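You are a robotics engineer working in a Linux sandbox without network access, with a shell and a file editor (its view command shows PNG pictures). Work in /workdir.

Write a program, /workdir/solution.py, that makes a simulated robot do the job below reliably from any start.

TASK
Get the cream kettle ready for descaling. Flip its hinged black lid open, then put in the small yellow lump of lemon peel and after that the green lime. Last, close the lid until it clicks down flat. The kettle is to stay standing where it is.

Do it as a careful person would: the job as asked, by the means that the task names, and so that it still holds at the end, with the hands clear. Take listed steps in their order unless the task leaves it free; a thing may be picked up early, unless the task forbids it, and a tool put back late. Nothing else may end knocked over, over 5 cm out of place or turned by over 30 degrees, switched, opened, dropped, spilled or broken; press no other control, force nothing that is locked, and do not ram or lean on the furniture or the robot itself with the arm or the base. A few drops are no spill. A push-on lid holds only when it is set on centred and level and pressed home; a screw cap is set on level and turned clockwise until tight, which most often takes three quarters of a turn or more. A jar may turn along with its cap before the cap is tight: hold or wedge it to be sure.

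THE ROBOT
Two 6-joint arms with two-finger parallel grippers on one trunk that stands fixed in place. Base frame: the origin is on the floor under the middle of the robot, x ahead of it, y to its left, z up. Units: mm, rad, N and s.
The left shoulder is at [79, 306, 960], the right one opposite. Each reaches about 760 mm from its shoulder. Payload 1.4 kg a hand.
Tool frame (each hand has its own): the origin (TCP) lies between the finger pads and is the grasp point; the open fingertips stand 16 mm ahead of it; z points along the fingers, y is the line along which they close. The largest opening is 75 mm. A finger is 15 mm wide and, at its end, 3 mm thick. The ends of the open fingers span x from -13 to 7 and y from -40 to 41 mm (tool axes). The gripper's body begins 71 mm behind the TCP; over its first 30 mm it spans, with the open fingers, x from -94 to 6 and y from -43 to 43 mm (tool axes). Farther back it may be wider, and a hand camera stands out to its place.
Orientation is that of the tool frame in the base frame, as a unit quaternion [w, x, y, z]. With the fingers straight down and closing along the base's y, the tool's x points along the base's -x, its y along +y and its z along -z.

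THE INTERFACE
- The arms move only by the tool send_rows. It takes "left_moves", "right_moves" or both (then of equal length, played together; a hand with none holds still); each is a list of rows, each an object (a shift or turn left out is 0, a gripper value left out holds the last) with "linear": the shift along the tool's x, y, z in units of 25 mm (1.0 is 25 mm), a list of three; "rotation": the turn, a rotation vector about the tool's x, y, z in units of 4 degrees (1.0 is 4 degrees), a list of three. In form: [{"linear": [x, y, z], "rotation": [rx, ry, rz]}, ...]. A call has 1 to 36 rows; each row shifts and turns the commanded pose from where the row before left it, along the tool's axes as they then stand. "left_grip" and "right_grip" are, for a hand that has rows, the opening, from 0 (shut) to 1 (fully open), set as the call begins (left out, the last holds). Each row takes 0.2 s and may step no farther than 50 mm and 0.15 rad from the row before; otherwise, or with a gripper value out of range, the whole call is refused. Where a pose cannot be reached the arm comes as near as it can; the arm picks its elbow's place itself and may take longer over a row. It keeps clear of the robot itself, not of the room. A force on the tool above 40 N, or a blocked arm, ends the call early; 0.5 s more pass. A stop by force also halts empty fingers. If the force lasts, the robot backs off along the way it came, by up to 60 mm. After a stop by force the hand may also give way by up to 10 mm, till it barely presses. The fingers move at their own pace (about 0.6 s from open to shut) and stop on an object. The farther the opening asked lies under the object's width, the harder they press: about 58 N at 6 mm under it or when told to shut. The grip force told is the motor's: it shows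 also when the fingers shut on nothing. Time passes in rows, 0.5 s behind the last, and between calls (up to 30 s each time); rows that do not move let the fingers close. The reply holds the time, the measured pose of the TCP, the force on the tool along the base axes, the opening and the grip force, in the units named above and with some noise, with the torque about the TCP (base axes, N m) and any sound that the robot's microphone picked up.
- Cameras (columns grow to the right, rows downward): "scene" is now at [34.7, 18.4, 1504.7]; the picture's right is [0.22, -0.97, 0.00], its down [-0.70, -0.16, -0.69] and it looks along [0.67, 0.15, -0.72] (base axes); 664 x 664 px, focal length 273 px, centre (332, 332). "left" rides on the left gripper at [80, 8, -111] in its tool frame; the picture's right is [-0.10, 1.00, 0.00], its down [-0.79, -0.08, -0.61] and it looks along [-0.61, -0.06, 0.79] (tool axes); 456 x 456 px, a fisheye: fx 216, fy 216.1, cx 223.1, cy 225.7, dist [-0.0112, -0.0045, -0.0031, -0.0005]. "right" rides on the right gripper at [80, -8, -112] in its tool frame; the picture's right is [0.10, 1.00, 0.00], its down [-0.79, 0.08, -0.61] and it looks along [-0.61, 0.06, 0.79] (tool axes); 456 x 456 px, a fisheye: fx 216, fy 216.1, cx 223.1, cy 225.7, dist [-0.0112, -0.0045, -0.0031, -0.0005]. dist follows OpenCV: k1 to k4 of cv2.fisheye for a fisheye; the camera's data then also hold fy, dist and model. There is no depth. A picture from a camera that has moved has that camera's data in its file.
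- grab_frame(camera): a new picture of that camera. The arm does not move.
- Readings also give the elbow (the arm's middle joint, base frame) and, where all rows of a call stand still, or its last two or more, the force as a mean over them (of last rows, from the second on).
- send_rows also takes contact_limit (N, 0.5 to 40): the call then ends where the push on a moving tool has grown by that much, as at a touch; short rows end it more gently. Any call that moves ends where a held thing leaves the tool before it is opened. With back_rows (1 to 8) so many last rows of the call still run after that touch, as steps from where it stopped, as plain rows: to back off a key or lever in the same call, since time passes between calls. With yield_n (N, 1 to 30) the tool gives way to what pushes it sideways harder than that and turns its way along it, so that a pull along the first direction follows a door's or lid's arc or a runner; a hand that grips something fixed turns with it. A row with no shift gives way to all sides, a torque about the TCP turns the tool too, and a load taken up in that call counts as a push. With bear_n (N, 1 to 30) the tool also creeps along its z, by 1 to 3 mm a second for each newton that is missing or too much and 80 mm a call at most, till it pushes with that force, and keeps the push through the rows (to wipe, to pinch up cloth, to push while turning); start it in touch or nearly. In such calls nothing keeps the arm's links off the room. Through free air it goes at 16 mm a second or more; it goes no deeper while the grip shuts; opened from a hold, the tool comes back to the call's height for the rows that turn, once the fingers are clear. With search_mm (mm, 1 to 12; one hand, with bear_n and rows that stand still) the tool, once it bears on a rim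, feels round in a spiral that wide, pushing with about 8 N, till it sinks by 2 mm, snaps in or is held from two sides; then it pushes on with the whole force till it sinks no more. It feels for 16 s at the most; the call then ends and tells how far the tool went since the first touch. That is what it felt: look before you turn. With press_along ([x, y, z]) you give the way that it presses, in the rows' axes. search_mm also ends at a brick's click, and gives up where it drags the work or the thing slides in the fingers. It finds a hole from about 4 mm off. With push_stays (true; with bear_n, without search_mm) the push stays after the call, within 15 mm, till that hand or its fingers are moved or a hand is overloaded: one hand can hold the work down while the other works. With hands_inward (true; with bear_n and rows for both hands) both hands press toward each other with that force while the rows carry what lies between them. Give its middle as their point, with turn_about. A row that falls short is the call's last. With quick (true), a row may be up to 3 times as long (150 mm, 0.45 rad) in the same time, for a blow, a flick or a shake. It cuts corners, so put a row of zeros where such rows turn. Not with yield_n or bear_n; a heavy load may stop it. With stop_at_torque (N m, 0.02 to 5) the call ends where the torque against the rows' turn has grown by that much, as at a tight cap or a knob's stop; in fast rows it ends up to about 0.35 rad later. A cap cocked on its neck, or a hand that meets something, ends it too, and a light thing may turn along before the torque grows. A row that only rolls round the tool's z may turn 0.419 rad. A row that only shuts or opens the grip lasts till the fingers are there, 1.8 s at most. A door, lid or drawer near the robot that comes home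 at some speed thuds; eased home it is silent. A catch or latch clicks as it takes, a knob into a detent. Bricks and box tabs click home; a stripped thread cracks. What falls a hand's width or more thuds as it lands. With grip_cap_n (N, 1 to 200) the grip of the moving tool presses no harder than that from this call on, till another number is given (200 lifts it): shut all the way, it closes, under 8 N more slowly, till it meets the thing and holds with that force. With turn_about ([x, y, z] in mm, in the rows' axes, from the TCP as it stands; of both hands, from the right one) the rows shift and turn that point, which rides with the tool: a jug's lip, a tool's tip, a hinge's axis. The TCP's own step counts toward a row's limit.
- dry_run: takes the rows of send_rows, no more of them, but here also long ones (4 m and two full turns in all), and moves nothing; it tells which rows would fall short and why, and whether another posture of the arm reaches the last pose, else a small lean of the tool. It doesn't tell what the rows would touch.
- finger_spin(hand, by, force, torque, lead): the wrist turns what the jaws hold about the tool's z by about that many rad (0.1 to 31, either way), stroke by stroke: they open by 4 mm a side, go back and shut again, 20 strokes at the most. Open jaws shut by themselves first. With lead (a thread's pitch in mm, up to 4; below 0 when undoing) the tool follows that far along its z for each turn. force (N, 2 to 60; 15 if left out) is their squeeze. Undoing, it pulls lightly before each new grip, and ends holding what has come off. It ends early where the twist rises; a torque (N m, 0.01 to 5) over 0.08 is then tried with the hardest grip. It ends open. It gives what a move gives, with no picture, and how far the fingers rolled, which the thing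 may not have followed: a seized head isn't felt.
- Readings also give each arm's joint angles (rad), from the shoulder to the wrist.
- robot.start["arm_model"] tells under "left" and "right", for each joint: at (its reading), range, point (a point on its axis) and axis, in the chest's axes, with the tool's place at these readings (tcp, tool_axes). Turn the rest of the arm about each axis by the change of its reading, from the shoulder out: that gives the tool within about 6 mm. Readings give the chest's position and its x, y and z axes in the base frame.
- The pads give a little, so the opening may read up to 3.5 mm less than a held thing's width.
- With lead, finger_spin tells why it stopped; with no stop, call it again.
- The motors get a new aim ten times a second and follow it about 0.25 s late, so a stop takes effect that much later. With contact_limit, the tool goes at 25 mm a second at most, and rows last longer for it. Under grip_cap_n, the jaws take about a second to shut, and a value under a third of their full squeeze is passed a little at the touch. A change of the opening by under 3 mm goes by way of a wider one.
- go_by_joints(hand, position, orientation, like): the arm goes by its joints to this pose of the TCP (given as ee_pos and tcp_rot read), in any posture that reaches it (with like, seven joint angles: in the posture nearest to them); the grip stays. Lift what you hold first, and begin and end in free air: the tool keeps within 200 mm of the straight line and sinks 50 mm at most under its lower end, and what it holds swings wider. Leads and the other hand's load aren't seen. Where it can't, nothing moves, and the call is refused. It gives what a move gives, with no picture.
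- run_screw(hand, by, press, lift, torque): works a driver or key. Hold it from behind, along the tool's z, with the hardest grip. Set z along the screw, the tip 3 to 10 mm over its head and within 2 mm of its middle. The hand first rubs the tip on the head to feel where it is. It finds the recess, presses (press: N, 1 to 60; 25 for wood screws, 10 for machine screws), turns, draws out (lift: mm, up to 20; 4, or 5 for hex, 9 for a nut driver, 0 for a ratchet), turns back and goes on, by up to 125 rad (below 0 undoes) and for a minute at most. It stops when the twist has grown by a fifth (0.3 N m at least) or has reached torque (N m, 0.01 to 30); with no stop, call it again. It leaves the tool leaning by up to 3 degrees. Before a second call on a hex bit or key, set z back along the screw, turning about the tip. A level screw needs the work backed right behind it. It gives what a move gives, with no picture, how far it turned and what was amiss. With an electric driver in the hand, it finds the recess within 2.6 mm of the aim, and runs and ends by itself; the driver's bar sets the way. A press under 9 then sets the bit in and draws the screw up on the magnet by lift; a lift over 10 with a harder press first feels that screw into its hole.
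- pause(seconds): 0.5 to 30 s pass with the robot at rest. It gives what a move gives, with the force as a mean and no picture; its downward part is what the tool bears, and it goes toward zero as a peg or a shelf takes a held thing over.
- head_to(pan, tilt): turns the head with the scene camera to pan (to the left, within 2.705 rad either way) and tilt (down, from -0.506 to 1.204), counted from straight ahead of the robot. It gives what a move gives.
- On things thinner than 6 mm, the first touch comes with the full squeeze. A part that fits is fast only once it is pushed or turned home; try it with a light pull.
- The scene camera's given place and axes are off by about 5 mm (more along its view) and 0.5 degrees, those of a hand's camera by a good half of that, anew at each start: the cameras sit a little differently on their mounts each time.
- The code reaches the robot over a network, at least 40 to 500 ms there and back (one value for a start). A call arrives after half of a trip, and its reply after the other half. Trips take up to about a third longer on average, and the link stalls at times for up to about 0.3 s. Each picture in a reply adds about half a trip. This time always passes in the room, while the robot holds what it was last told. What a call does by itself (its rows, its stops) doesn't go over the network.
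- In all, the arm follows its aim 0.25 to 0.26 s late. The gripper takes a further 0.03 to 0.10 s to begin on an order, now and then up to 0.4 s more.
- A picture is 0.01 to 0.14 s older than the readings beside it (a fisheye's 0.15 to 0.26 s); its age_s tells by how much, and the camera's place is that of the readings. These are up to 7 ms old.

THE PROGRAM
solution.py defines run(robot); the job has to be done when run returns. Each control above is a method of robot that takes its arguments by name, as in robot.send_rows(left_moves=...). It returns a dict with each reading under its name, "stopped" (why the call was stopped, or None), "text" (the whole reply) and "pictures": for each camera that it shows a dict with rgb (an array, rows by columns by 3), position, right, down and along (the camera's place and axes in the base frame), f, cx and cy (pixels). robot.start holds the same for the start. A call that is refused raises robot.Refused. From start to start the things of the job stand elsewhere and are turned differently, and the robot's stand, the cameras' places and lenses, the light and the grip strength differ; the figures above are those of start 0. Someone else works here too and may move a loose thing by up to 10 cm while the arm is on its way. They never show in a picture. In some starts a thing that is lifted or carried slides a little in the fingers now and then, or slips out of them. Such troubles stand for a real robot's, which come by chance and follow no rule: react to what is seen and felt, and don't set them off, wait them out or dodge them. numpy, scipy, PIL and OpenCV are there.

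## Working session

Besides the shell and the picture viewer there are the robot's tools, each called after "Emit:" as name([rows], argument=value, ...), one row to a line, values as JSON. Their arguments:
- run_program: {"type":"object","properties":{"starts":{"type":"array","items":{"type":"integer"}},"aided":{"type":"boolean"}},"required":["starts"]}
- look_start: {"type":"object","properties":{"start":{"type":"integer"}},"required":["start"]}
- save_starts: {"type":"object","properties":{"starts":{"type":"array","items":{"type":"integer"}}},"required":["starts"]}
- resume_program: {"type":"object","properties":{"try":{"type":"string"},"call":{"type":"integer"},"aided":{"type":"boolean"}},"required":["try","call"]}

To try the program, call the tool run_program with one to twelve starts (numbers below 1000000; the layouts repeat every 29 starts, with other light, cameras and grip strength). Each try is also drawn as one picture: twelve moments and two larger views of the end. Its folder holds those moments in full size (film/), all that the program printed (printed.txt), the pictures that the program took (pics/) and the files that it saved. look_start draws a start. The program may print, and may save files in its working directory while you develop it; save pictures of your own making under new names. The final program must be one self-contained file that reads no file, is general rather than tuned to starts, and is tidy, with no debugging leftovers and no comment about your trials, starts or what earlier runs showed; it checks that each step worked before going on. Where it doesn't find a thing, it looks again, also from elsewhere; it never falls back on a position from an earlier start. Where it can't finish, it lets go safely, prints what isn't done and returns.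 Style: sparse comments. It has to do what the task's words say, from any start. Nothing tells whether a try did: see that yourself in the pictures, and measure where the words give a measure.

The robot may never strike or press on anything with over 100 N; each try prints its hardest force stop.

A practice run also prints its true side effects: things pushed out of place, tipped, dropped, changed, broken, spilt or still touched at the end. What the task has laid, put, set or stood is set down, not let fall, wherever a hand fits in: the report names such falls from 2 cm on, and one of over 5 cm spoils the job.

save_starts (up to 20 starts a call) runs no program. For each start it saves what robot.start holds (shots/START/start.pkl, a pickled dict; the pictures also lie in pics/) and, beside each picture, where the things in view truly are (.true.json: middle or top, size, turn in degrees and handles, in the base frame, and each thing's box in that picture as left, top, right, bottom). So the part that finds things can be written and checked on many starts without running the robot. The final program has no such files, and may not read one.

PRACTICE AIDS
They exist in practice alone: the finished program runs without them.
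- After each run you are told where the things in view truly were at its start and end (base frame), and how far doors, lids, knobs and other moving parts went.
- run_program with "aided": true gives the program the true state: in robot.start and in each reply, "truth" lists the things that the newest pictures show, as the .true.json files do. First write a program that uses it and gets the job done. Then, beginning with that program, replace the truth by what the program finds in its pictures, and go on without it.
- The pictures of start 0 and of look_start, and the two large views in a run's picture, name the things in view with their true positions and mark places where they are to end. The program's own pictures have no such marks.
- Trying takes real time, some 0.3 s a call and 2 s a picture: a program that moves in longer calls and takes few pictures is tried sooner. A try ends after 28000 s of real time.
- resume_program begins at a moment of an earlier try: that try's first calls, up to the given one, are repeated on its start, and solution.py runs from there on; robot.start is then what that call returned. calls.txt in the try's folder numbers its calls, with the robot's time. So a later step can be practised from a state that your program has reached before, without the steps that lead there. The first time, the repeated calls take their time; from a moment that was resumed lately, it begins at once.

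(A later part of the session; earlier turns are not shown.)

```bash
cd /workdir; ls; wc -l src/*.py; cat build.sh; cat src/a_head.py
```

```text
build.sh
dev
pics
runs
shots
solution.py
src
src_v1
src_v2
start0
   91 src/a_head.py
  111 src/b2_things.py
  382 src/b_vision.py
  482 src/c_plan.py
  157 src/d_arm.py
  430 src/e_job.py
 1653 total
#!/bin/bash
# build.sh [final | VERBOSE LOOKS [extra.py]]
cd /workdir
python3 - "$@" <<'PY'
import sys,re
parts=[open('src/'+f).read().strip('\n') for f in ('a_head.py','b_vision.py','b2_things.py','c_plan.py','d_arm.py','e_job.py')]
s='\n\n\n'.join(parts)+'\n'
if sys.argv[1:2]==['final']:
    s=''.join(l for l in s.splitlines(True) if '#DEV' not in l)
else:
    a=sys.argv[1:]+['0','0']
    if len(sys.argv)>3: s+='\n'+open(sys.argv[3]).read()
    s+=open('dev/hook.py').read()+f'VERBOSE={a[0]}\nLOOKS={a[1]}\n'
open('solution.py','w').write(s);compile(s,'solution.py','exec');print(len(s.splitlines()),'lines')
PY
"""Open the kettle's lid, put in the lemon peel and then the lime, and close the lid."""
import itertools

import cv2
import numpy as np
from scipy.spatial.transform import Rotation

# Lengths are in mm and angles in rad.
DEG = np.pi / 180
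UP = np.array([0.0, 0.0, 1.0])
COUNTER = 914.0

# The kettle in its own frame: origin under the body's axis, x toward the handle.
HINGE = np.array([61.7, 0.0, 200.0])
KNOB = np.array([-12.8, 0.0, 223.0])
RIM = 198.0
LID_OPEN = 82 * DEG
WALL = np.array([[12, 77.2], [30, 78], [80, 72.6], [115, 68.5], [150, 65], [RIM, 59.1]])
HANDLE = np.insert([[60, 178.5], [80, 180.9], [100, 181.6], [112.7, 174.9], [119.8, 165.3], [122.5, 151.4], [123.4, 130],
                    [124.8, 105], [126.5, 80], [125.1, 63], [114.9, 50.5], [100.6, 44.6], [78.5, 40.2]], 1, 0, axis=1)
HANDLE_RADIUS = 11.3
SWITCH = np.array([[38, -66, 22], [58, -101, 22]], float)


class Trouble(Exception):
    """A step went wrong and may be tried again."""


class Stopped(Trouble):
    """A move was ended early, by force or by the loss of what the hand held."""


def unit(v):
    v = np.asarray(v, float)
    return v / np.linalg.norm(v, axis=-1, keepdims=True)


def norm(v):
    return np.linalg.norm(v, axis=-1)


def turn(vector):
    return Rotation.from_rotvec(vector).as_matrix()


def turn_of(matrix):
    return Rotation.from_matrix(matrix).as_rotvec()


def about(axis, angle):
    """Rotation matrices about axis 0, 1 or 2, for any array of angles."""
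    angle = np.asarray(angle, float)
    i, j = (axis + 1) % 3, (axis + 2) % 3
    out = np.zeros(angle.shape + (3, 3))
    out[..., axis, axis] = 1
    out[..., i, i] = out[..., j, j] = np.cos(angle)
    out[..., j, i] = np.sin(angle)
    out[..., i, j] = -np.sin(angle)
    return out


def apply(matrix, v):
    return (matrix @ np.asarray(v, float)[..., None])[..., 0]


def grid(*ranges):
    return [g.ravel() for g in np.meshgrid(*[np.asarray(r, float) for r in ranges], indexing="ij")]


def ring(radius, z, x=0.0, n=48):
    a = np.arange(n) * 2 * np.pi / n
    return np.stack([x + radius * np.cos(a), radius * np.sin(a), np.full(n, float(z))], -1)


def swung(points, angle):
    """Where points of the shut lid are when it stands open by that angle."""
    return HINGE + apply(about(1, angle), np.asarray(points, float) - HINGE)


class Kettle:
    def __init__(self, foot, yaw, lid=0.0):
        self.foot, self.yaw, self.lid = np.asarray(foot, float), float(yaw), float(lid)
        self.axes = about(2, yaw)

    def to_base(self, points):
        return self.foot + np.asarray(points, float) @ self.axes.T

    def to_own(self, points):
        return (np.asarray(points, float) - self.foot) @ self.axes
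```

```bash
cd /workdir; cat src/b_vision.py
```

```text
# ---------------------------------------------------------------- pictures

class Picture:
    def __init__(self, data):
        self.rgb = np.asarray(data["rgb"])[..., :3].astype(np.float32)
        gray = self.rgb.mean(-1)
        self.position = np.array(data["position"], float)
        axes = np.array([data["right"], data["down"], data["along"]], float).T
        self.axes = Rotation.from_matrix(axes).as_matrix()
        self.focal = np.array([data["f"], data.get("fy", data["f"])], float)
        self.centre = np.array([data["cx"], data["cy"]], float)
        self.dist = data.get("dist")
        self.usable = np.zeros(gray.shape, np.uint8)
        if self.dist is None:
            self.usable[3:-3, 3:-3] = 1
        else:
            size = gray.shape[0]
            cv2.circle(self.usable, (size // 2, size // 2), size // 2 - 8, 1, -1)
        pale = self.rgb[(self.rgb.min(-1) > 0.7 * self.rgb.max(-1)) & (gray > np.percentile(gray, 60))]
        cast = np.median(pale / pale.mean(-1, keepdims=True), 0) if len(pale) > 500 else np.ones(3)
        self.balanced = (self.rgb / cast).astype(np.float32)
        self.white = np.percentile(gray, 90)
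        # Anything coloured counts as light, so that only black things are dark.
        colourful = cv2.GaussianBlur(self.balanced, (0, 0), 0.7)
        self.light = gray + np.clip(np.ptp(colourful, axis=-1) - 8, 0, None)
        self.tones = np.dstack([self.light, np.clip(colourful[..., :2].min(-1) - colourful[..., 2], -12, 48)])

    def hide(self, centres, radii):
        """Marks what lies behind these balls as not to be used."""
        local = (centres - self.position) @ self.axes
        for pixel, place, radius in zip(self.pixels(local), local, radii):
            if place[2] > 0.3 * norm(place) and norm(place) > 1.5 * radius:
                size = 1.15 * self.focal[0] * radius / (place[2] if self.dist is None else norm(place))
                cv2.circle(self.usable, tuple(int(v) for v in pixel), int(size + 2), 0, -1)

    def stretch(self, angle):
        k, t = self.dist, angle * angle
        return 1 + t * (k[0] + t * (k[1] + t * (k[2] + t * k[3])))

    def pixels(self, local):
        """Pixels of points given in the camera's own axes."""
        if self.dist is None:
            scale = 1 / np.maximum(local[..., 2], 1e-3)
        else:
            off = np.hypot(local[..., 0], local[..., 1]) + 1e-9
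            angle = np.minimum(np.arctan2(off, local[..., 2]), 1.6)
            scale = angle * self.stretch(angle) / off
        return self.centre + self.focal * local[..., :2] * scale[..., None]

    def project(self, points):
        return self.pixels((np.asarray(points, float) - self.position) @ self.axes)

    def rays(self, pixels):
        flat = (np.asarray(pixels, float) - self.centre) / self.focal
        if self.dist is None:
            return unit(np.concatenate([flat, np.ones_like(flat[..., :1])], -1)) @ self.axes.T
        off = norm(flat)[..., None] + 1e-9
        angle = off
        for _ in range(6):
            angle = off / self.stretch(angle)
        return np.concatenate([flat / off * np.sin(angle), np.cos(angle)], -1) @ self.axes.T

    def on_level(self, pixels, z):
        rays = self.rays(pixels)
        return self.position + rays * ((z - self.position[2]) / np.minimum(rays[..., 2:], -1e-3))


def sample(image, pixels):
    flat = np.asarray(pixels, np.float32).reshape(-1, 2)
    padded = np.zeros(((len(flat) // 256 + 1) * 256, 2), np.float32)
    padded[:len(flat)] = flat
    values = cv2.remap(image, padded.reshape(-1, 256, 2), None, cv2.INTER_LINEAR)
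    return values.reshape((-1,) + image.shape[2:])[:len(flat)].reshape(pixels.shape[:-1] + image.shape[2:])


# Edges of a finger (tool frame, y from its pad outward), and the shifts that a hand's camera may have on its mount.
FINGER_EDGES = np.concatenate([np.linspace(*edge) for edge in (
    ([8.2, 23, -53.4], [8.2, 7.3, -16], 16), ([8.2, 6.1, -12], [8.2, 1.7, 13], 8), ([-10, 0, 10], [-39, 0, -34], 16))]
).reshape(-1, 2, 3)
MOUNT_SHIFTS = np.stack(grid(*[range(-9, 10)] * 3), -1)


def match_fingers(picture, p, axes, opening):
    """For each shift of the camera, how well the fingers' edges lie on the picture's."""
    pairs = p + np.concatenate([(FINGER_EDGES + [0, opening / 2, 0]) * [1, way, 1] for way in (1, -1)]) @ axes.T
    normals = np.repeat(unit(np.diff(picture.project(pairs), axis=1))[..., ::-1] * [1, -1], 2, 1)
    pixels = picture.project(pairs - (MOUNT_SHIFTS @ axes.T)[:, None, None])
    a, b = (sample(picture.light, pixels + way * normals) for way in (1.2, -1.2))
    return np.minimum(np.abs(a - b) / (a + b + 25) / 0.25, 1).mean((1, 2))


# ---------------------------------------------------------------- seeing the kettle

def wall_at(z):
    return np.interp(z, WALL[:, 0], WALL[:, 1])


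def on_wall(bearing, z):
    return np.stack(np.broadcast_arrays(wall_at(z) * np.cos(bearing), wall_at(z) * np.sin(bearing), z), -1)


def lid_cloud():
    profile = ((52.7, 193.7), (58.9, 199.7), (58.4, 201.9), (55, 204), (40, 207.3), (20, 210), (2, 211.4))
    points = np.concatenate([ring(r, z, n=72) for r, z in profile])
    points[:, 0] = np.maximum(points[:, 0], -41.8)
    return points


def gauge_edge():
    """The frame of the water gauge, and the ways out of it."""
    z, across = np.arange(41, 146, 9.2), np.array([-8, -3, 3, 8])
    edges = [(12, z, [1, 0, 0]), (-12, z, [-1, 0, 0]), (across, 36.3, -UP), (across, 146.3, UP)]
    points = [on_wall(-102 * DEG + aside / wall_at(z), z) for aside, z, _ in edges]
    return np.concatenate(points), np.concatenate([np.tile(edge[2], (len(p), 1)) for edge, p in zip(edges, points)])


SPOUT = 59.4 + 19 * np.exp(-(np.arange(-180, 180, 5) / 16.6) ** 2)
LIP_LINE = ring(SPOUT, 194, n=72)
MOUTH_CLOUD = np.concatenate([LIP_LINE, ring(SPOUT, RIM, n=72)])
LID_CLOUD = lid_cloud()
HEAD_CLOUD = np.concatenate([ring(r, z, KNOB[0], 24) for r, z in ((9.6, 219), (11.7, 222.2), (11.7, 225.4), (9.8, 227))])
NECK_CLOUD = np.concatenate([ring(5.3, z, KNOB[0], 16) for z in (210, 222)])
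PIN_CLOUD = HINGE + np.concatenate([ring(3.2, y, n=12) for y in (-13.8, 13.8)])[:, [0, 2, 1]]
BASE_CLOUD = np.concatenate([ring(76, 0), ring(76, 11)])
PADDLE_CLOUD = np.array(list(itertools.product((97, 125), (-11.7, 11.7), (21, 26)))) @ about(2, -60 * DEG).T
GAUGE_EDGE = gauge_edge()
MOUTH, LID, HEAD, NECK, PIN, BASE, PADDLE, GRIP, GAUGE, SEAM, LIP, SIDE = range(12)


def behind_body(points, eye):
    steps = points[:, None] + unit(eye - points)[:, None] * np.arange(5, 260, 6)[:, None]
    return ((norm(steps[..., :2]) < wall_at(steps[..., 2]) - 1) & (steps[..., 2] < RIM - 3)).any(1)


def resampled(line, at):
    return np.stack([np.interp(at, np.arange(len(line)), column) for column in line.T], -1)


def kettle_outline(eye, lid):
    """Points on the kettle's edges as seen from eye (kettle frame), the ways from dark to light there, and their parts."""
    ahead = unit([0, 0, 170] - eye)
    across = unit(np.cross(ahead, UP))
    view = np.array([across, np.cross(ahead, across), ahead])

    def flat(points):
        local = (points - eye) @ view.T
        return (500 * local[:, :2] / np.maximum(local[:, 2:], 10)).astype(np.float32)

    def convex(cloud, spacing):
        hull = cloud[cv2.convexHull(flat(cloud), returnPoints=False)[:, 0]]
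        closed = np.vstack([hull, hull[:1]])
        along = np.concatenate([[0], np.cumsum(norm(np.diff(flat(closed), axis=0)))]) * norm(cloud.mean(0) - eye) / 500
        at = np.interp(np.arange(spacing / 2, along[-1], spacing), along, np.arange(len(along)))
        points = resampled(closed, at)
        out = unit(np.cross(np.diff(closed, axis=0)[at.astype(int)], points - eye))
        return points, out * np.sign(np.sum(out * (points - cloud.mean(0)), -1))[:, None], flat(hull)

    def facing(points, out, least=0.25):
        front = np.sum(unit(points[:, :2]) * unit(eye[:2] - points[:, :2]), -1) > least
        return points[front], np.broadcast_to(out, points.shape)[front]

    parts = [convex(*c) for c in ((MOUTH_CLOUD, 6), (swung(LID_CLOUD, lid), 5), (swung(HEAD_CLOUD, lid), 2.5),
                                  (swung(NECK_CLOUD, lid), 2.5), (PIN_CLOUD, 4), (BASE_CLOUD, 8), (PADDLE_CLOUD, 5))]
    hulls = [part[2] for part in parts[:BASE]]
    parts = [part[:2] for part in parts]

    spine = resampled(HANDLE, np.arange(0.4, len(HANDLE) - 1.3, 0.34))
    side = unit(np.cross(np.gradient(spine, axis=0), spine - eye))
    side = np.vstack([side, -side])
    parts.append((np.vstack([spine, spine]) + HANDLE_RADIUS * side, side))

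    parts += [facing(*GAUGE_EDGE, 0.4), facing(ring(75, 11.2, n=60), UP), facing(LIP_LINE, -UP, 0.1)]
    z = np.arange(16, RIM - 12, 5.0)
    taper = (wall_at(z + 4) - wall_at(z - 4)) / 8
    aside = np.arccos(np.clip((wall_at(z) + taper * (eye[2] - z)) / norm(eye[:2]), -1, 1))
    sides = np.concatenate([on_wall(np.arctan2(eye[1], eye[0]) + way * aside, z) for way in (1, -1)])
    sides = sides[(sides[:, 2] < 160) | (sides[:, 0] > -35)]
    parts.append((sides, -unit(sides * [1, 1, 0])))

    kept = []
    for part, (points, out) in enumerate(parts):
        probe = points + 1.5 * out
        keep = ~behind_body(probe, eye) | (part in (GAUGE, SIDE))
        keep &= (norm(np.cross(unit(probe - eye)[:, None], spine - eye)) > HANDLE_RADIUS).all(1)
        for other, hull in enumerate(hulls):
            if other != part and (other, part) != (MOUTH, LIP):
                keep &= np.array([cv2.pointPolygonTest(hull, (x, y), False) < 0 for x, y in flat(probe).tolist()], bool)
        if part == BASE:
            keep &= points[:, 2] < 2
        if part == MOUTH:
            keep &= (points[:, 2] > RIM - 1) & (norm(eye) > 550)
        kept.append((points[keep], out[keep], np.full(keep.sum(), part)))
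    return [np.concatenate(k) for k in zip(*kept)]


def rise(inner, outer, part):
    """The step between two tones: from dark to light, or onto the cream body from anything else."""
    light, yellow = np.moveaxis(outer - inner, -1, 0)
    return np.where(part == SIDE, np.abs(light) + 5 * yellow, np.where(part == LIP, 0.8 * light + 4 * yellow, light))


def clearness(inner, outer, part):
    return rise(inner, outer, part) / (inner[..., 0] + outer[..., 0] + 25) / np.where(part >= LIP, 0.22, 0.32)


def contrast(picture, pixels, normals, part, reach):
    """How well the pixels lie on edges, each from -0.65 to 0.75."""
    inner, outer = (sample(picture.tones, pixels + way * normals) for way in (-reach, reach))
    return (clearness(inner, outer, part).clip(-0.4, 1) - 0.25) * sample(picture.usable, pixels)


def edge_offsets(picture, pixels, normals, part, reach):
    """Offset along each normal to the best edge, and that edge's weight."""
    steps = np.arange(-reach - 2, reach + 2.01, 0.5)
    along = normals[:, None, ::-1] * [1, -1]
    line = pixels[:, None] + normals[:, None] * steps[:, None]
    profile = sample(picture.tones, line + np.array([-1, 0, 1])[:, None, None, None] * along).mean(0)
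    slope = rise(profile[:, 2:-6], profile[:, 6:-2], part[:, None])
    strength = clearness(profile[:, :-8], profile[:, 8:], part[:, None])
    steps = steps[4:-4]
    peak = np.zeros(slope.shape, bool)
    peak[:, 1:-1] = (slope[:, 1:-1] >= slope[:, 2:]) & (slope[:, 1:-1] > slope[:, :-2])
    best = np.argmax(peak * strength.clip(0, 1.3) * (1 - 0.5 * (steps / reach) ** 2), 1).clip(1, len(steps) - 2)
    rows = np.arange(len(best))
    low, mid, high = (slope[rows, best + k] for k in (-1, 0, 1))
    fine = np.clip(0.25 * (low - high) / np.minimum(low - 2 * mid + high, -1e-3), -0.25, 0.25)
    return steps[best] + fine, strength[rows, best].clip(0, 1) * peak[rows, best]


class KettleFit:
    """Where a picture shows the kettle: x is a shift, a turn about a pivot (base axes) and a change of the lid's angle."""

    def __init__(self, picture, kettle, pivot, spread, x=(0,) * 7):
        self.picture, self.kettle, self.pivot = picture, kettle, np.asarray(pivot, float)
        self.spread, self.x = np.asarray(spread, float), np.array(x, float)
        self.quality = 0.0

    @property
    def lid(self):
        return self.kettle.lid + self.x[6]

    def found(self):
        return Kettle((self.kettle.foot + self.x[:3]) * [1, 1, 0] + COUNTER * UP, self.kettle.yaw + self.x[5], self.lid)

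    def place(self, points, x):
        return self.pivot + x[:3] + (self.kettle.to_base(points) - self.pivot) @ turn(x[3:6]).T

    def outline(self, x):
        eye = self.kettle.to_own(self.pivot + (self.picture.position - self.pivot - x[:3]) @ turn(x[3:6]))
        points, out, part = kettle_outline(eye, self.kettle.lid + x[6])
        pixels = self.picture.project(self.place(points, x))
        normals = unit(self.picture.project(self.place(points + out, x)) - pixels)
        seen = sample(self.picture.usable, pixels) > 0
        return points[seen], part[seen], pixels[seen], normals[seen]

    def swings(self, span, count):
        """First guesses for a hand's camera: the outline turned about the eye and moved nearer or farther."""
        points, part, _, normals = self.outline(self.x)
        eye, axes = self.picture.position, self.picture.axes
        local = (self.place(points, self.x) - eye) @ axes
        middle = local.mean(0)
        pan, tilt, roll, farther = grid(*[np.arange(-span, span + 1e-6, 1.2 * DEG)] * 2, np.arange(-2, 3) * 3 * DEG,
                                        np.arange(-2, 3) * 0.045)
        turns = turn(np.stack([pan, tilt, 0 * pan], -1)) @ turn(roll[:, None] * unit(middle))
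        scores = -2 * (pan ** 2 + tilt ** 2 + roll ** 2) / span ** 2
        for rows in np.array_split(np.arange(len(pan)), 16):
            pixels = self.picture.pixels((local[::2] + farther[rows, None, None] * middle) @ np.swapaxes(turns[rows], 1, 2))
            scores[rows] += 2 * contrast(self.picture, pixels, normals[::2], part[::2], 3.5).sum(1)
        guesses = []
        for _ in range(count):
            best = np.argmax(scores)
            scores[np.hypot(pan - pan[best], tilt - tilt[best]) + 0.3 * np.abs(farther - farther[best]) < 1.5 * DEG] = -np.inf
            swing = axes @ turns[best] @ axes.T
            shift = eye + swing @ (self.pivot + self.x[:3] - eye + farther[best] * axes @ middle) - self.pivot
            guesses.append(np.concatenate([shift, turn_of(swing @ turn(self.x[3:6])), self.x[6:]]))
        return guesses

    def fitter(self):
        """A function that slides the outline, as it is now, from a guess onto the picture's edges."""
        start = self.x
        points, part, pixels, normals = self.outline(start)
        on_lid = np.isin(part, (LID, HEAD, NECK))

        def pixels_at(x):
            return self.picture.project(self.place(np.where(on_lid[:, None], swung(points, x[6] - start[6]), points), x))

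        slopes = np.stack([np.sum((pixels_at(start + step) - pixels) * normals, -1) / step.sum()
                           for step in np.diag([1, 1, 1, 0.005, 0.005, 0.005, 0.005])], -1)

        def slide(x, reaches):
            for reach in reaches:
                offsets, weights = edge_offsets(self.picture, pixels_at(x), normals, part, reach)
                change = np.zeros(7)
                for _ in range(6):
                    miss = offsets - slopes @ change
                    w = weights / (1 + (miss / (0.25 * reach + 0.3)) ** 2) ** 2 / 2
                    change = np.linalg.solve(slopes.T @ (slopes * w[:, None]) + np.diag(self.spread ** -2.0),
                                             slopes.T @ (w * offsets) - x / self.spread ** 2)
                x = x + change
            hits = np.minimum(2.5 * weights, 1) / (1 + (miss / 1.3) ** 4)
            self.debug = (points, part, pixels_at(x), normals, miss, weights)  #DEV
            return (hits.sum() - 0.5 * np.sum((x / self.spread) ** 2)) / max(len(hits), 60), x

        return slide, slopes

    def refine(self, reaches):
        for reach in reaches:
            self.quality, self.x = self.fitter()[0](self.x, [reach, reach])
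        return self

    def search(self, wide):
        """Tries several guesses, then random ones round the best."""
        slide, slopes = self.fitter()
        if len(slopes) < 30:
            return self
        guesses = [self.x] + self.swings(11 * DEG, 6) if wide else [self.x]
        self.x = max((slide(x, [6, 5, 4, 3, 2]) for x in guesses), key=lambda tried: tried[0])[1]
        rng = np.random.default_rng(0)
        for jump in (6.0, 4.5, 3.0):
            slide, slopes = self.fitter()
            scatter = np.linalg.inv(slopes.T @ slopes * 6 / max(len(slopes), 30) / jump ** 2 + np.diag(self.spread ** -2.0))
            guesses = [self.x, *rng.multivariate_normal(self.x, scatter, 20)]
            self.x = max((slide(x, [5, 4, 3, 2]) for x in guesses), key=lambda tried: tried[0])[1]
        return self.refine([2])

    def find_lid(self):
        """Takes the lid's angle that suits the picture best."""
        angles = np.linspace(0, LID_OPEN, 28)
        outlines = [self.outline(np.append(self.x[:6], angle - self.kettle.lid)) for angle in angles]
        scores = [contrast(self.picture, pixels, normals, part, 2.0).sum() for _, part, pixels, normals in outlines]
        self.kettle = Kettle(self.kettle.foot, self.kettle.yaw, angles[np.argmax(scores)])
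        self.x[6] = 0
        return self


def likely_stands(picture, foot, yaws, lids, shifts, tolerance):
    """A kettle for each yaw and lid, shifted to suit the picture; the best comes first."""
    guesses = []
    for yaw, lid in itertools.product(yaws, lids):
        guess = Kettle(foot, yaw, lid)
        points, out, part = kettle_outline(guess.to_own(picture.position), lid)
        normals = unit(picture.project(guess.to_base(points + out)) - picture.project(guess.to_base(points)))
        sums = contrast(picture, picture.project(guess.to_base(points) + shifts[:, None]), normals, part, tolerance).sum(1)
        guesses.append((-sums.max(), Kettle(foot + shifts[np.argmax(sums)], yaw, lid)))
    return [guess for _, guess in sorted(guesses, key=lambda guess: guess[0])]


def fit_from_head(picture, near):
    shifts = np.stack(grid(range(-8, 9, 2), range(-8, 9, 2), [-4, 0, 4]), -1)
    guess = likely_stands(picture, near.foot, near.yaw + np.arange(-9, 10, 2) * DEG, [near.lid], shifts, 1.8)[0]
    fit = KettleFit(picture, guess, guess.foot, [30, 30, 3, 0.006, 0.006, 0.3, 1e-4])
    fit.refine([2.5, 2, 2]).find_lid().spread[6] = 0.05
    return fit.refine([2, 2])


def find_kettle(picture):
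    """Searches the head camera's picture for the dark mouth over the pale body over the dark base."""
    feet = np.stack(grid(range(280, 820, 6), range(-450, 451, 6), [COUNTER]), -1)
    facing = about(2, np.arctan2(*(picture.position - feet)[:, 1::-1].T))

    def light_at(radius, z):
        return sample(picture.light, picture.project(feet[:, None] + apply(facing[:, None], ring(radius, z)[np.arange(-8, 9, 2)])))

    def darker(a, b):
        return np.clip((b - a) / (a + b + 25) / 0.3, -0.4, 1).mean(1)

    score = (darker(light_at(50, RIM), light_at(61, RIM - 14)) + darker(light_at(25, RIM), light_at(70, 100))
             + np.minimum(darker(light_at(76, 5), light_at(78, 25)), darker(light_at(76, 5), light_at(90, 0))))
    shifts = np.stack(grid(range(-24, 25, 4), range(-24, 25, 4), [0]), -1)
    fits = []
    for _ in range(3):
        foot = feet[np.argmax(score)]
        score[norm(feet - foot) < 30] = -9
        guesses = likely_stands(picture, foot, np.arange(0, 360, 7.5) * DEG, (0, LID_OPEN), shifts, 3.0)
        for _ in range(3):
            fits.append(fit_from_head(picture, guesses[0]))
            guesses = [guess for guess in guesses if np.cos(guess.yaw - guesses[0].yaw) < 0.9]
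        if any(fit.quality > 0.7 for fit in fits):
            break
    return max(fits, key=lambda fit: fit.quality)
```

```bash
cd /workdir; cat src/b2_things.py; cat src/d_arm.py
```

```text
# ---------------------------------------------------------------- seeing the small things

PEEL, LIME, CARROT = "lemon peel", "lime", "carrot end"
SIZES = {PEEL: (32.0, 32.0, 22.0), LIME: (59.0, 48.0, 46.0), CARROT: (32.0, 32.0, 22.0)}
# A thing's place is the middle of its outline, this high over the counter.
WAIST = {PEEL: 7.5, LIME: 23.0, CARROT: 7.5}
GREEN_TO_RED = {PEEL: 0.89, LIME: 1.22, CARROT: 0.56}
SPINNER_TOP = COUNTER + 150


class Thing:
    def __init__(self, name, centre, yaw=0.0):
        self.name, self.size, self.centre, self.yaw = name, np.array(SIZES[name]), np.asarray(centre, float), yaw


class Blob:
    """A patch of orange, yellow or lime green, taken for an ellipse."""

    def __init__(self, picture, outline, colour):
        self.eye = picture.position
        rays = picture.rays(outline)
        ahead = unit(rays.mean(0))
        across = unit(np.cross(ahead, UP + [1e-3, 0, 0]))
        plane = np.array([across, np.cross(ahead, across)])
        m = cv2.moments((1000 * rays @ plane.T / (rays @ ahead)[:, None]).astype(np.float32))
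        area = max(m["m00"], 1e-6)
        squares, ways = np.linalg.eigh(np.array([[m["mu20"], m["mu11"]], [m["mu11"], m["mu02"]]]) / area)
        self.minor, self.major = np.arctan(np.maximum(np.sqrt(np.abs(squares)) / 500, 1e-4))
        self.width = np.ptp(np.arcsin(rays @ across)) / 2
        self.ray = unit(ahead + np.array([m["m10"], m["m01"]]) / area / 1000 @ plane)
        lengthwise = np.cross(np.cross(ways[:, 1] @ plane, self.ray), UP)
        self.yaw = np.arctan2(lengthwise[1], lengthwise[0])

        surround = sample(picture.balanced, outline + 3.5 * unit(outline - outline.mean(0)))
        light = (surround.mean(-1) > 0.35 * picture.white) & (surround.min(-1) > 0.6 * surround.max(-1))
        self.on_light = light.mean()
        red, green, blue = colour / (np.median(surround[light], 0) if self.on_light > 0.3 else 1)
        self.green_to_red, self.vividness = green / red, 1 - blue / max(red, green)

    def distance(self, name):
        return 23.5 / np.sin(self.minor) if name == LIME else 15.3 / np.sin(self.width)

    def by_size(self, name):
        return self.eye + self.ray * self.distance(name)

    def on_counter(self, name):
        return self.eye + self.ray * (COUNTER + WAIST[name] - self.eye[2]) / min(self.ray[2], -1e-3)

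    def doubt(self, name, centre):
        """How ill the patch suits that thing at that place. Strong light pales a colour and evens its red and green."""
        paled = np.clip((0.62 - self.vividness) / 0.3, 0, 1)
        expected = GREEN_TO_RED[name] + paled * (1.05 - GREEN_TO_RED[name]) * (0.4 if name == CARROT else 0.8)
        scale = np.log(norm(centre - self.eye) / self.distance(name))
        return ((np.log(self.green_to_red / expected) / (0.07 + 0.05 * paled)) ** 2 + (scale / (0.13 if scale > 0 else 0.22)) ** 2
                + (max(self.major / self.minor - 1.35, 0) / 0.5) ** 2 + 2 * paled + (max(0.25 - self.vividness, 0) / 0.02) ** 2)


def find_blobs(picture):
    smooth = cv2.GaussianBlur(picture.balanced, (0, 0), 0.6)
    red, green, blue = np.moveaxis(smooth, -1, 0)
    bright = np.maximum(red, green)
    chroma = bright - blue
    warm = (np.minimum(red, green) - blue > 0.1 * bright) & (bright > 0.12 * picture.white)
    blobs = []
    for level, orange in itertools.product((0.5, 0.38, 0.25), (False, True)):
        core = (warm & (chroma > level * bright) & ((green < 0.72 * red) == orange)).astype(np.uint8)
        core = cv2.morphologyEx(cv2.morphologyEx(core, cv2.MORPH_OPEN, np.ones((2, 2)), anchor=(0, 0)), cv2.MORPH_CLOSE, np.ones((3, 3)))
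        _, labels, stats, _ = cv2.connectedComponentsWithStats(core)
        for label in np.flatnonzero((stats[1:, 4] >= 14) & (stats[1:, 2:4].max(1) < 150)) + 1:
            x, y, w, h, _ = stats[label]
            corner = np.maximum([x - 6, y - 6], 0)
            window = np.s_[corner[1]:y + h + 6, corner[0]:x + w + 6]
            patch = labels[window] == label
            near = cv2.dilate(patch.astype(np.uint8), np.ones((7, 7)))
            ground = np.clip(np.median(chroma[window][near == 0]) if (near == 0).any() else 0, 4, 40)
            # The edge lies where the colour has fallen by half; it is found to a quarter of a pixel.
            over = (chroma[window] - (cv2.dilate(chroma[window], np.ones((7, 7))) + ground) / 2 - 2) * near - (1.0 - near)
            fine = cv2.resize(over.astype(np.float32), None, fx=4, fy=4, interpolation=cv2.INTER_LINEAR) > 0
            contours, _ = cv2.findContours(fine.astype(np.uint8), cv2.RETR_EXTERNAL, cv2.CHAIN_APPROX_SIMPLE)
            if contours:
                contour = max(contours, key=cv2.contourArea)
                hull = cv2.convexHull(contour)
                if len(hull) >= 6 and cv2.contourArea(contour) > 0.7 * cv2.contourArea(hull) > 150:
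                    blobs.append(Blob(picture, corner + (hull[:, 0] - 1.5) / 4, np.median(smooth[window][patch], 0)))
    return blobs


def find_things(picture, kettle):
    """The small things that lie on the counter, by name. What shows through the kettle's mouth is not among them."""
    best = {}
    for blob in find_blobs(picture):
        doubt, name = min((blob.doubt(name, blob.on_counter(name)) + 8 * max(0.8 - blob.on_light, 0), name) for name in SIZES)
        centre = blob.on_counter(name)
        nearby = 230 < centre[0] < 950 and norm(centre - kettle.foot) < 550
        inside = behind_body(kettle.to_own([centre]), kettle.to_own(blob.eye))[0]
        if nearby and not inside and blob.on_light > 0.3 and doubt < best.get(name, [9])[0]:
            best[name] = doubt, Thing(name, centre, blob.yaw)
    return {name: thing for name, (_, thing) in best.items()}


def find_posts(picture):
    """The salad spinner, known by its green lid, as a post (x, y, radius, top) to keep clear of."""
    red, green, blue = np.moveaxis(picture.balanced, -1, 0)
    lid = ((green > 1.3 * red) & (green > 1.3 * blue) & (green > 0.2 * picture.white) & (blue > 0.55 * red)).astype(np.uint8)
    contours, _ = cv2.findContours(cv2.morphologyEx(lid, cv2.MORPH_OPEN, np.ones((3, 3))), cv2.RETR_EXTERNAL, cv2.CHAIN_APPROX_SIMPLE)
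    posts = []
    for contour in contours:
        (x, y), radius = cv2.minEnclosingCircle(picture.on_level(contour[:, 0], SPINNER_TOP - 10)[:, :2].astype(np.float32))
        if 105 < radius < 200 and np.hypot(x, y) < 1300:
            posts.append((x, y, radius, SPINNER_TOP + 40))
    return posts
# ---------------------------------------------------------------- moving an arm

PARKED = np.array([0.7, -0.1, 1.6, 1.1, 0.0, 0.0])
# Friction keeps each moving joint about this far behind its aim.
TRAIL = np.array([2.0, 5.5, 5.5, 7.5, 4.5, 5.5]) / 1000
REST = {"linear": [0.0, 0.0, 0.0]}


def moved(p, axes, change):
    return p + change[:3], turn(change[3:]) @ axes


def in_steps(pose, way, step):
    for p, axes in way:
        change = np.concatenate([p - pose[0], turn_of(axes @ pose[1].T)])
        count = int(max(norm(change[:3]) / step, norm(change[3:]) / 0.145)) + 1
        yield from (moved(*pose, change * k / count) for k in range(1, count + 1))
        pose = p, axes


class Arm:
    """Takes true poses, and allows for the error of its readings and for its lag behind the command."""

    def __init__(self, robot, side, room):
        self.robot, self.side, self.room = robot, side, room
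        self.error, self.lead, self.lag = np.zeros(6), np.zeros(6), np.zeros(6)
        self.load, self.parked, self.in_step, self.heard = None, False, True, ""
        self.read(robot.start)
        self.command, self.goal = self.reading, self.joints
        self.matches, self.mount = [], np.zeros(3)
        if side in robot.start["pictures"]:
            self.find_mount(Picture(robot.start["pictures"][side]))

    def read(self, reply):
        w, x, y, z = reply[f"{self.side}_tcp_rot"]
        self.reading = np.array(reply[f"{self.side}_ee_pos"], float), Rotation.from_quat([x, y, z, w]).as_matrix()
        self.joints = inverse(self.side, *self.reading)[0]
        self.width = reply[f"{self.side}_grip_width"]
        self.heard += str(reply.get("heard") or "")

    @property
    def pose(self):
        return moved(*self.reading, self.error)

    def balls(self):
        centres, radii = arm_balls(self.side, self.joints, self.width, self.load)
        return self.pose[0] + (centres - self.reading[0]) @ turn(self.error[3:]).T, radii

    def find_mount(self, picture):
        """Learns from the first few pictures of the open fingers how far the camera sits off its given place."""
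        if self.load is None and self.width > 45 and len(self.matches) < 4:
            self.matches.append(match_fingers(picture, *self.reading, self.width))
            scores = np.mean(self.matches, 0)
            weights = np.exp((scores - scores.max()) / 0.025)
            self.mount = weights @ MOUNT_SHIFTS / weights.sum()
            dbg("mount", self.side, self.mount, scores.max())  #DEV

    def look(self):
        picture = Picture(self.robot.grab_frame(camera=self.side)["pictures"][self.side])
        self.find_mount(picture)
        picture.position += self.reading[1] @ self.mount
        picture.hide(*arm_balls(self.side, self.joints, self.width, self.load))
        for other in self.room.arms.values():
            if other is not self:
                centres, radii = other.balls()
                picture.hide(self.reading[0] + (centres - self.pose[0]) @ turn(self.error[3:]), radii + 3)
        return picture

    def play(self, way, rests=1, **options):
        """Commands these poses one after the other, a row each where they are near enough."""
        way = list(way)
        while True:
            way, rows = list(in_steps(self.command, way, 49)), []
            while way and len(rows) < 36 - rests:
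                (p, axes), self.command = self.command, way.pop(0)
                rows.append({"linear": (axes.T @ (self.command[0] - p) / 25).tolist(),
                             "rotation": (turn_of(axes.T @ self.command[1]) / (4 * DEG)).tolist()})
            reply = self.robot.send_rows(**{f"{self.side}_moves": rows + [REST] * (0 if way else rests)}, **options)
            self.read(reply)
            dbg_joints(self, reply)  #DEV
            if reply["stopped"] or any("out of reach" in key for key in reply):
                self.command, self.lead, self.lag, self.in_step = self.reading, np.zeros(6), np.zeros(6), False
            if reply["stopped"]:
                raise Stopped(f"the {self.side} arm was stopped: {reply['stopped']}")
            if not way:
                return

    def grip(self, opening, force=25.0):
        self.play([], rests=2, grip_cap_n=force, **{f"{self.side}_grip": opening / FULL_OPENING})

    def drive(self, postures, **options):
        """Goes through postures, each joint's aim leading it the way that it moves."""
        aims = []
        for before, posture in zip([self.joints, *postures], postures):
            self.lead = np.clip(self.lead + 3 * (posture - before), -TRAIL, TRAIL)
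            aims.append(posture + self.lead + self.lag)
        self.goal, self.parked = postures[-1], False
        self.play(zip(*within_reach(self.side, *forward(self.side, np.array(aims))[:2])), **options)

    def corrected(self, p, axes):
        """The readings that go with true poses. At a joint's limit it gives up on correcting the turn."""
        p = np.reshape(p, (-1, 3))
        axes = np.broadcast_to(axes, (len(p), 3, 3))
        for share in (1, 0.7, 0.35, 0):
            places, turned = moved(p, axes, -self.error * [1, 1, 1, share, share, share])
            if inverse(self.side, places, turned)[1].min() > 0.01:
                break
        return places, turned

    def reaches(self, p, axes):
        return inverse(self.side, *self.corrected(p, axes))[1].min() > -0.015

    def follow(self, p, axes, step=15.0, **options):
        """Goes through one or more poses in straight lines."""
        places, turned = map(np.array, zip(*in_steps(self.reading, zip(*self.corrected(p, axes)), step)))
        self.drive(inverse(self.side, *within_reach(self.side, places, turned))[0], **options)

    def settle(self, p, axes, within=1.5, tries=3, step=15.0):
        self.follow(p, axes, step)
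        for count in range(tries + 1):
            miss = norm(p - self.pose[0])
            dbg("settle", p - self.pose[0])  #DEV
            if miss > (12 if count else 22):
                raise Trouble(f"the {self.side} hand doesn't get to its place")
            if miss < within or count == tries:
                return
            self.lag = np.clip(self.lag + self.goal - self.joints, -0.03, 0.03)
            self.follow(p, axes, step)

    def travel(self, p, axes, opening=None):
        """Goes a long way, round whatever is in the room."""
        options = {} if opening is None else {f"{self.side}_grip": opening / FULL_OPENING}
        end = inverse(self.side, *within_reach(self.side, *self.corrected(p, axes)))[0][0]
        corners = plan_route(self.room, self.side, self.joints, end, max(self.width, opening or 0), self.load)
        if corners is None:
            raise Trouble(f"there is no clear way for the {self.side} arm")
        q = np.concatenate([np.linspace(a, b, 60, endpoint=False) for a, b in zip(corners, corners[1:])] + [[end]])
        places, turned, _ = forward(self.side, q)
        swings = Rotation.from_matrix(np.swapaxes(turned[:-1], 1, 2) @ turned[1:]).magnitude()
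        rows = np.concatenate([[0], np.cumsum(np.maximum(norm(np.diff(places, axis=0)) / 36, swings / 0.12))])
        share = np.linspace(0, 1, int(1.3 * rows[-1]) + 3)[1:, None]
        eased = (share - 0.3 * np.sin(2 * np.pi * share) / (2 * np.pi)) * rows[-1]
        self.lag = np.zeros(6)
        self.drive(np.hstack([np.interp(eased, rows, joint) for joint in q.T]), **options)
        if norm(self.pose[0] - p) > 45:
            raise Trouble(f"the {self.side} hand didn't get there")

    def park(self):
        p, axes, _ = forward(self.side, PARKED * [SIDES[self.side], 1, 1, 1, 1, 1])
        if not self.parked:
            self.travel(*moved(p, axes, self.error))
            self.parked = True
        if not self.in_step:
            # Rows are relative; after a stop only a move to a given pose makes the command known again.
            x, y, z, w = Rotation.from_matrix(axes).as_quat()
            self.read(self.robot.go_by_joints(hand=self.side, position=p.tolist(), orientation=[w, x, y, z]))
            self.command, self.in_step = (p, axes), True
```

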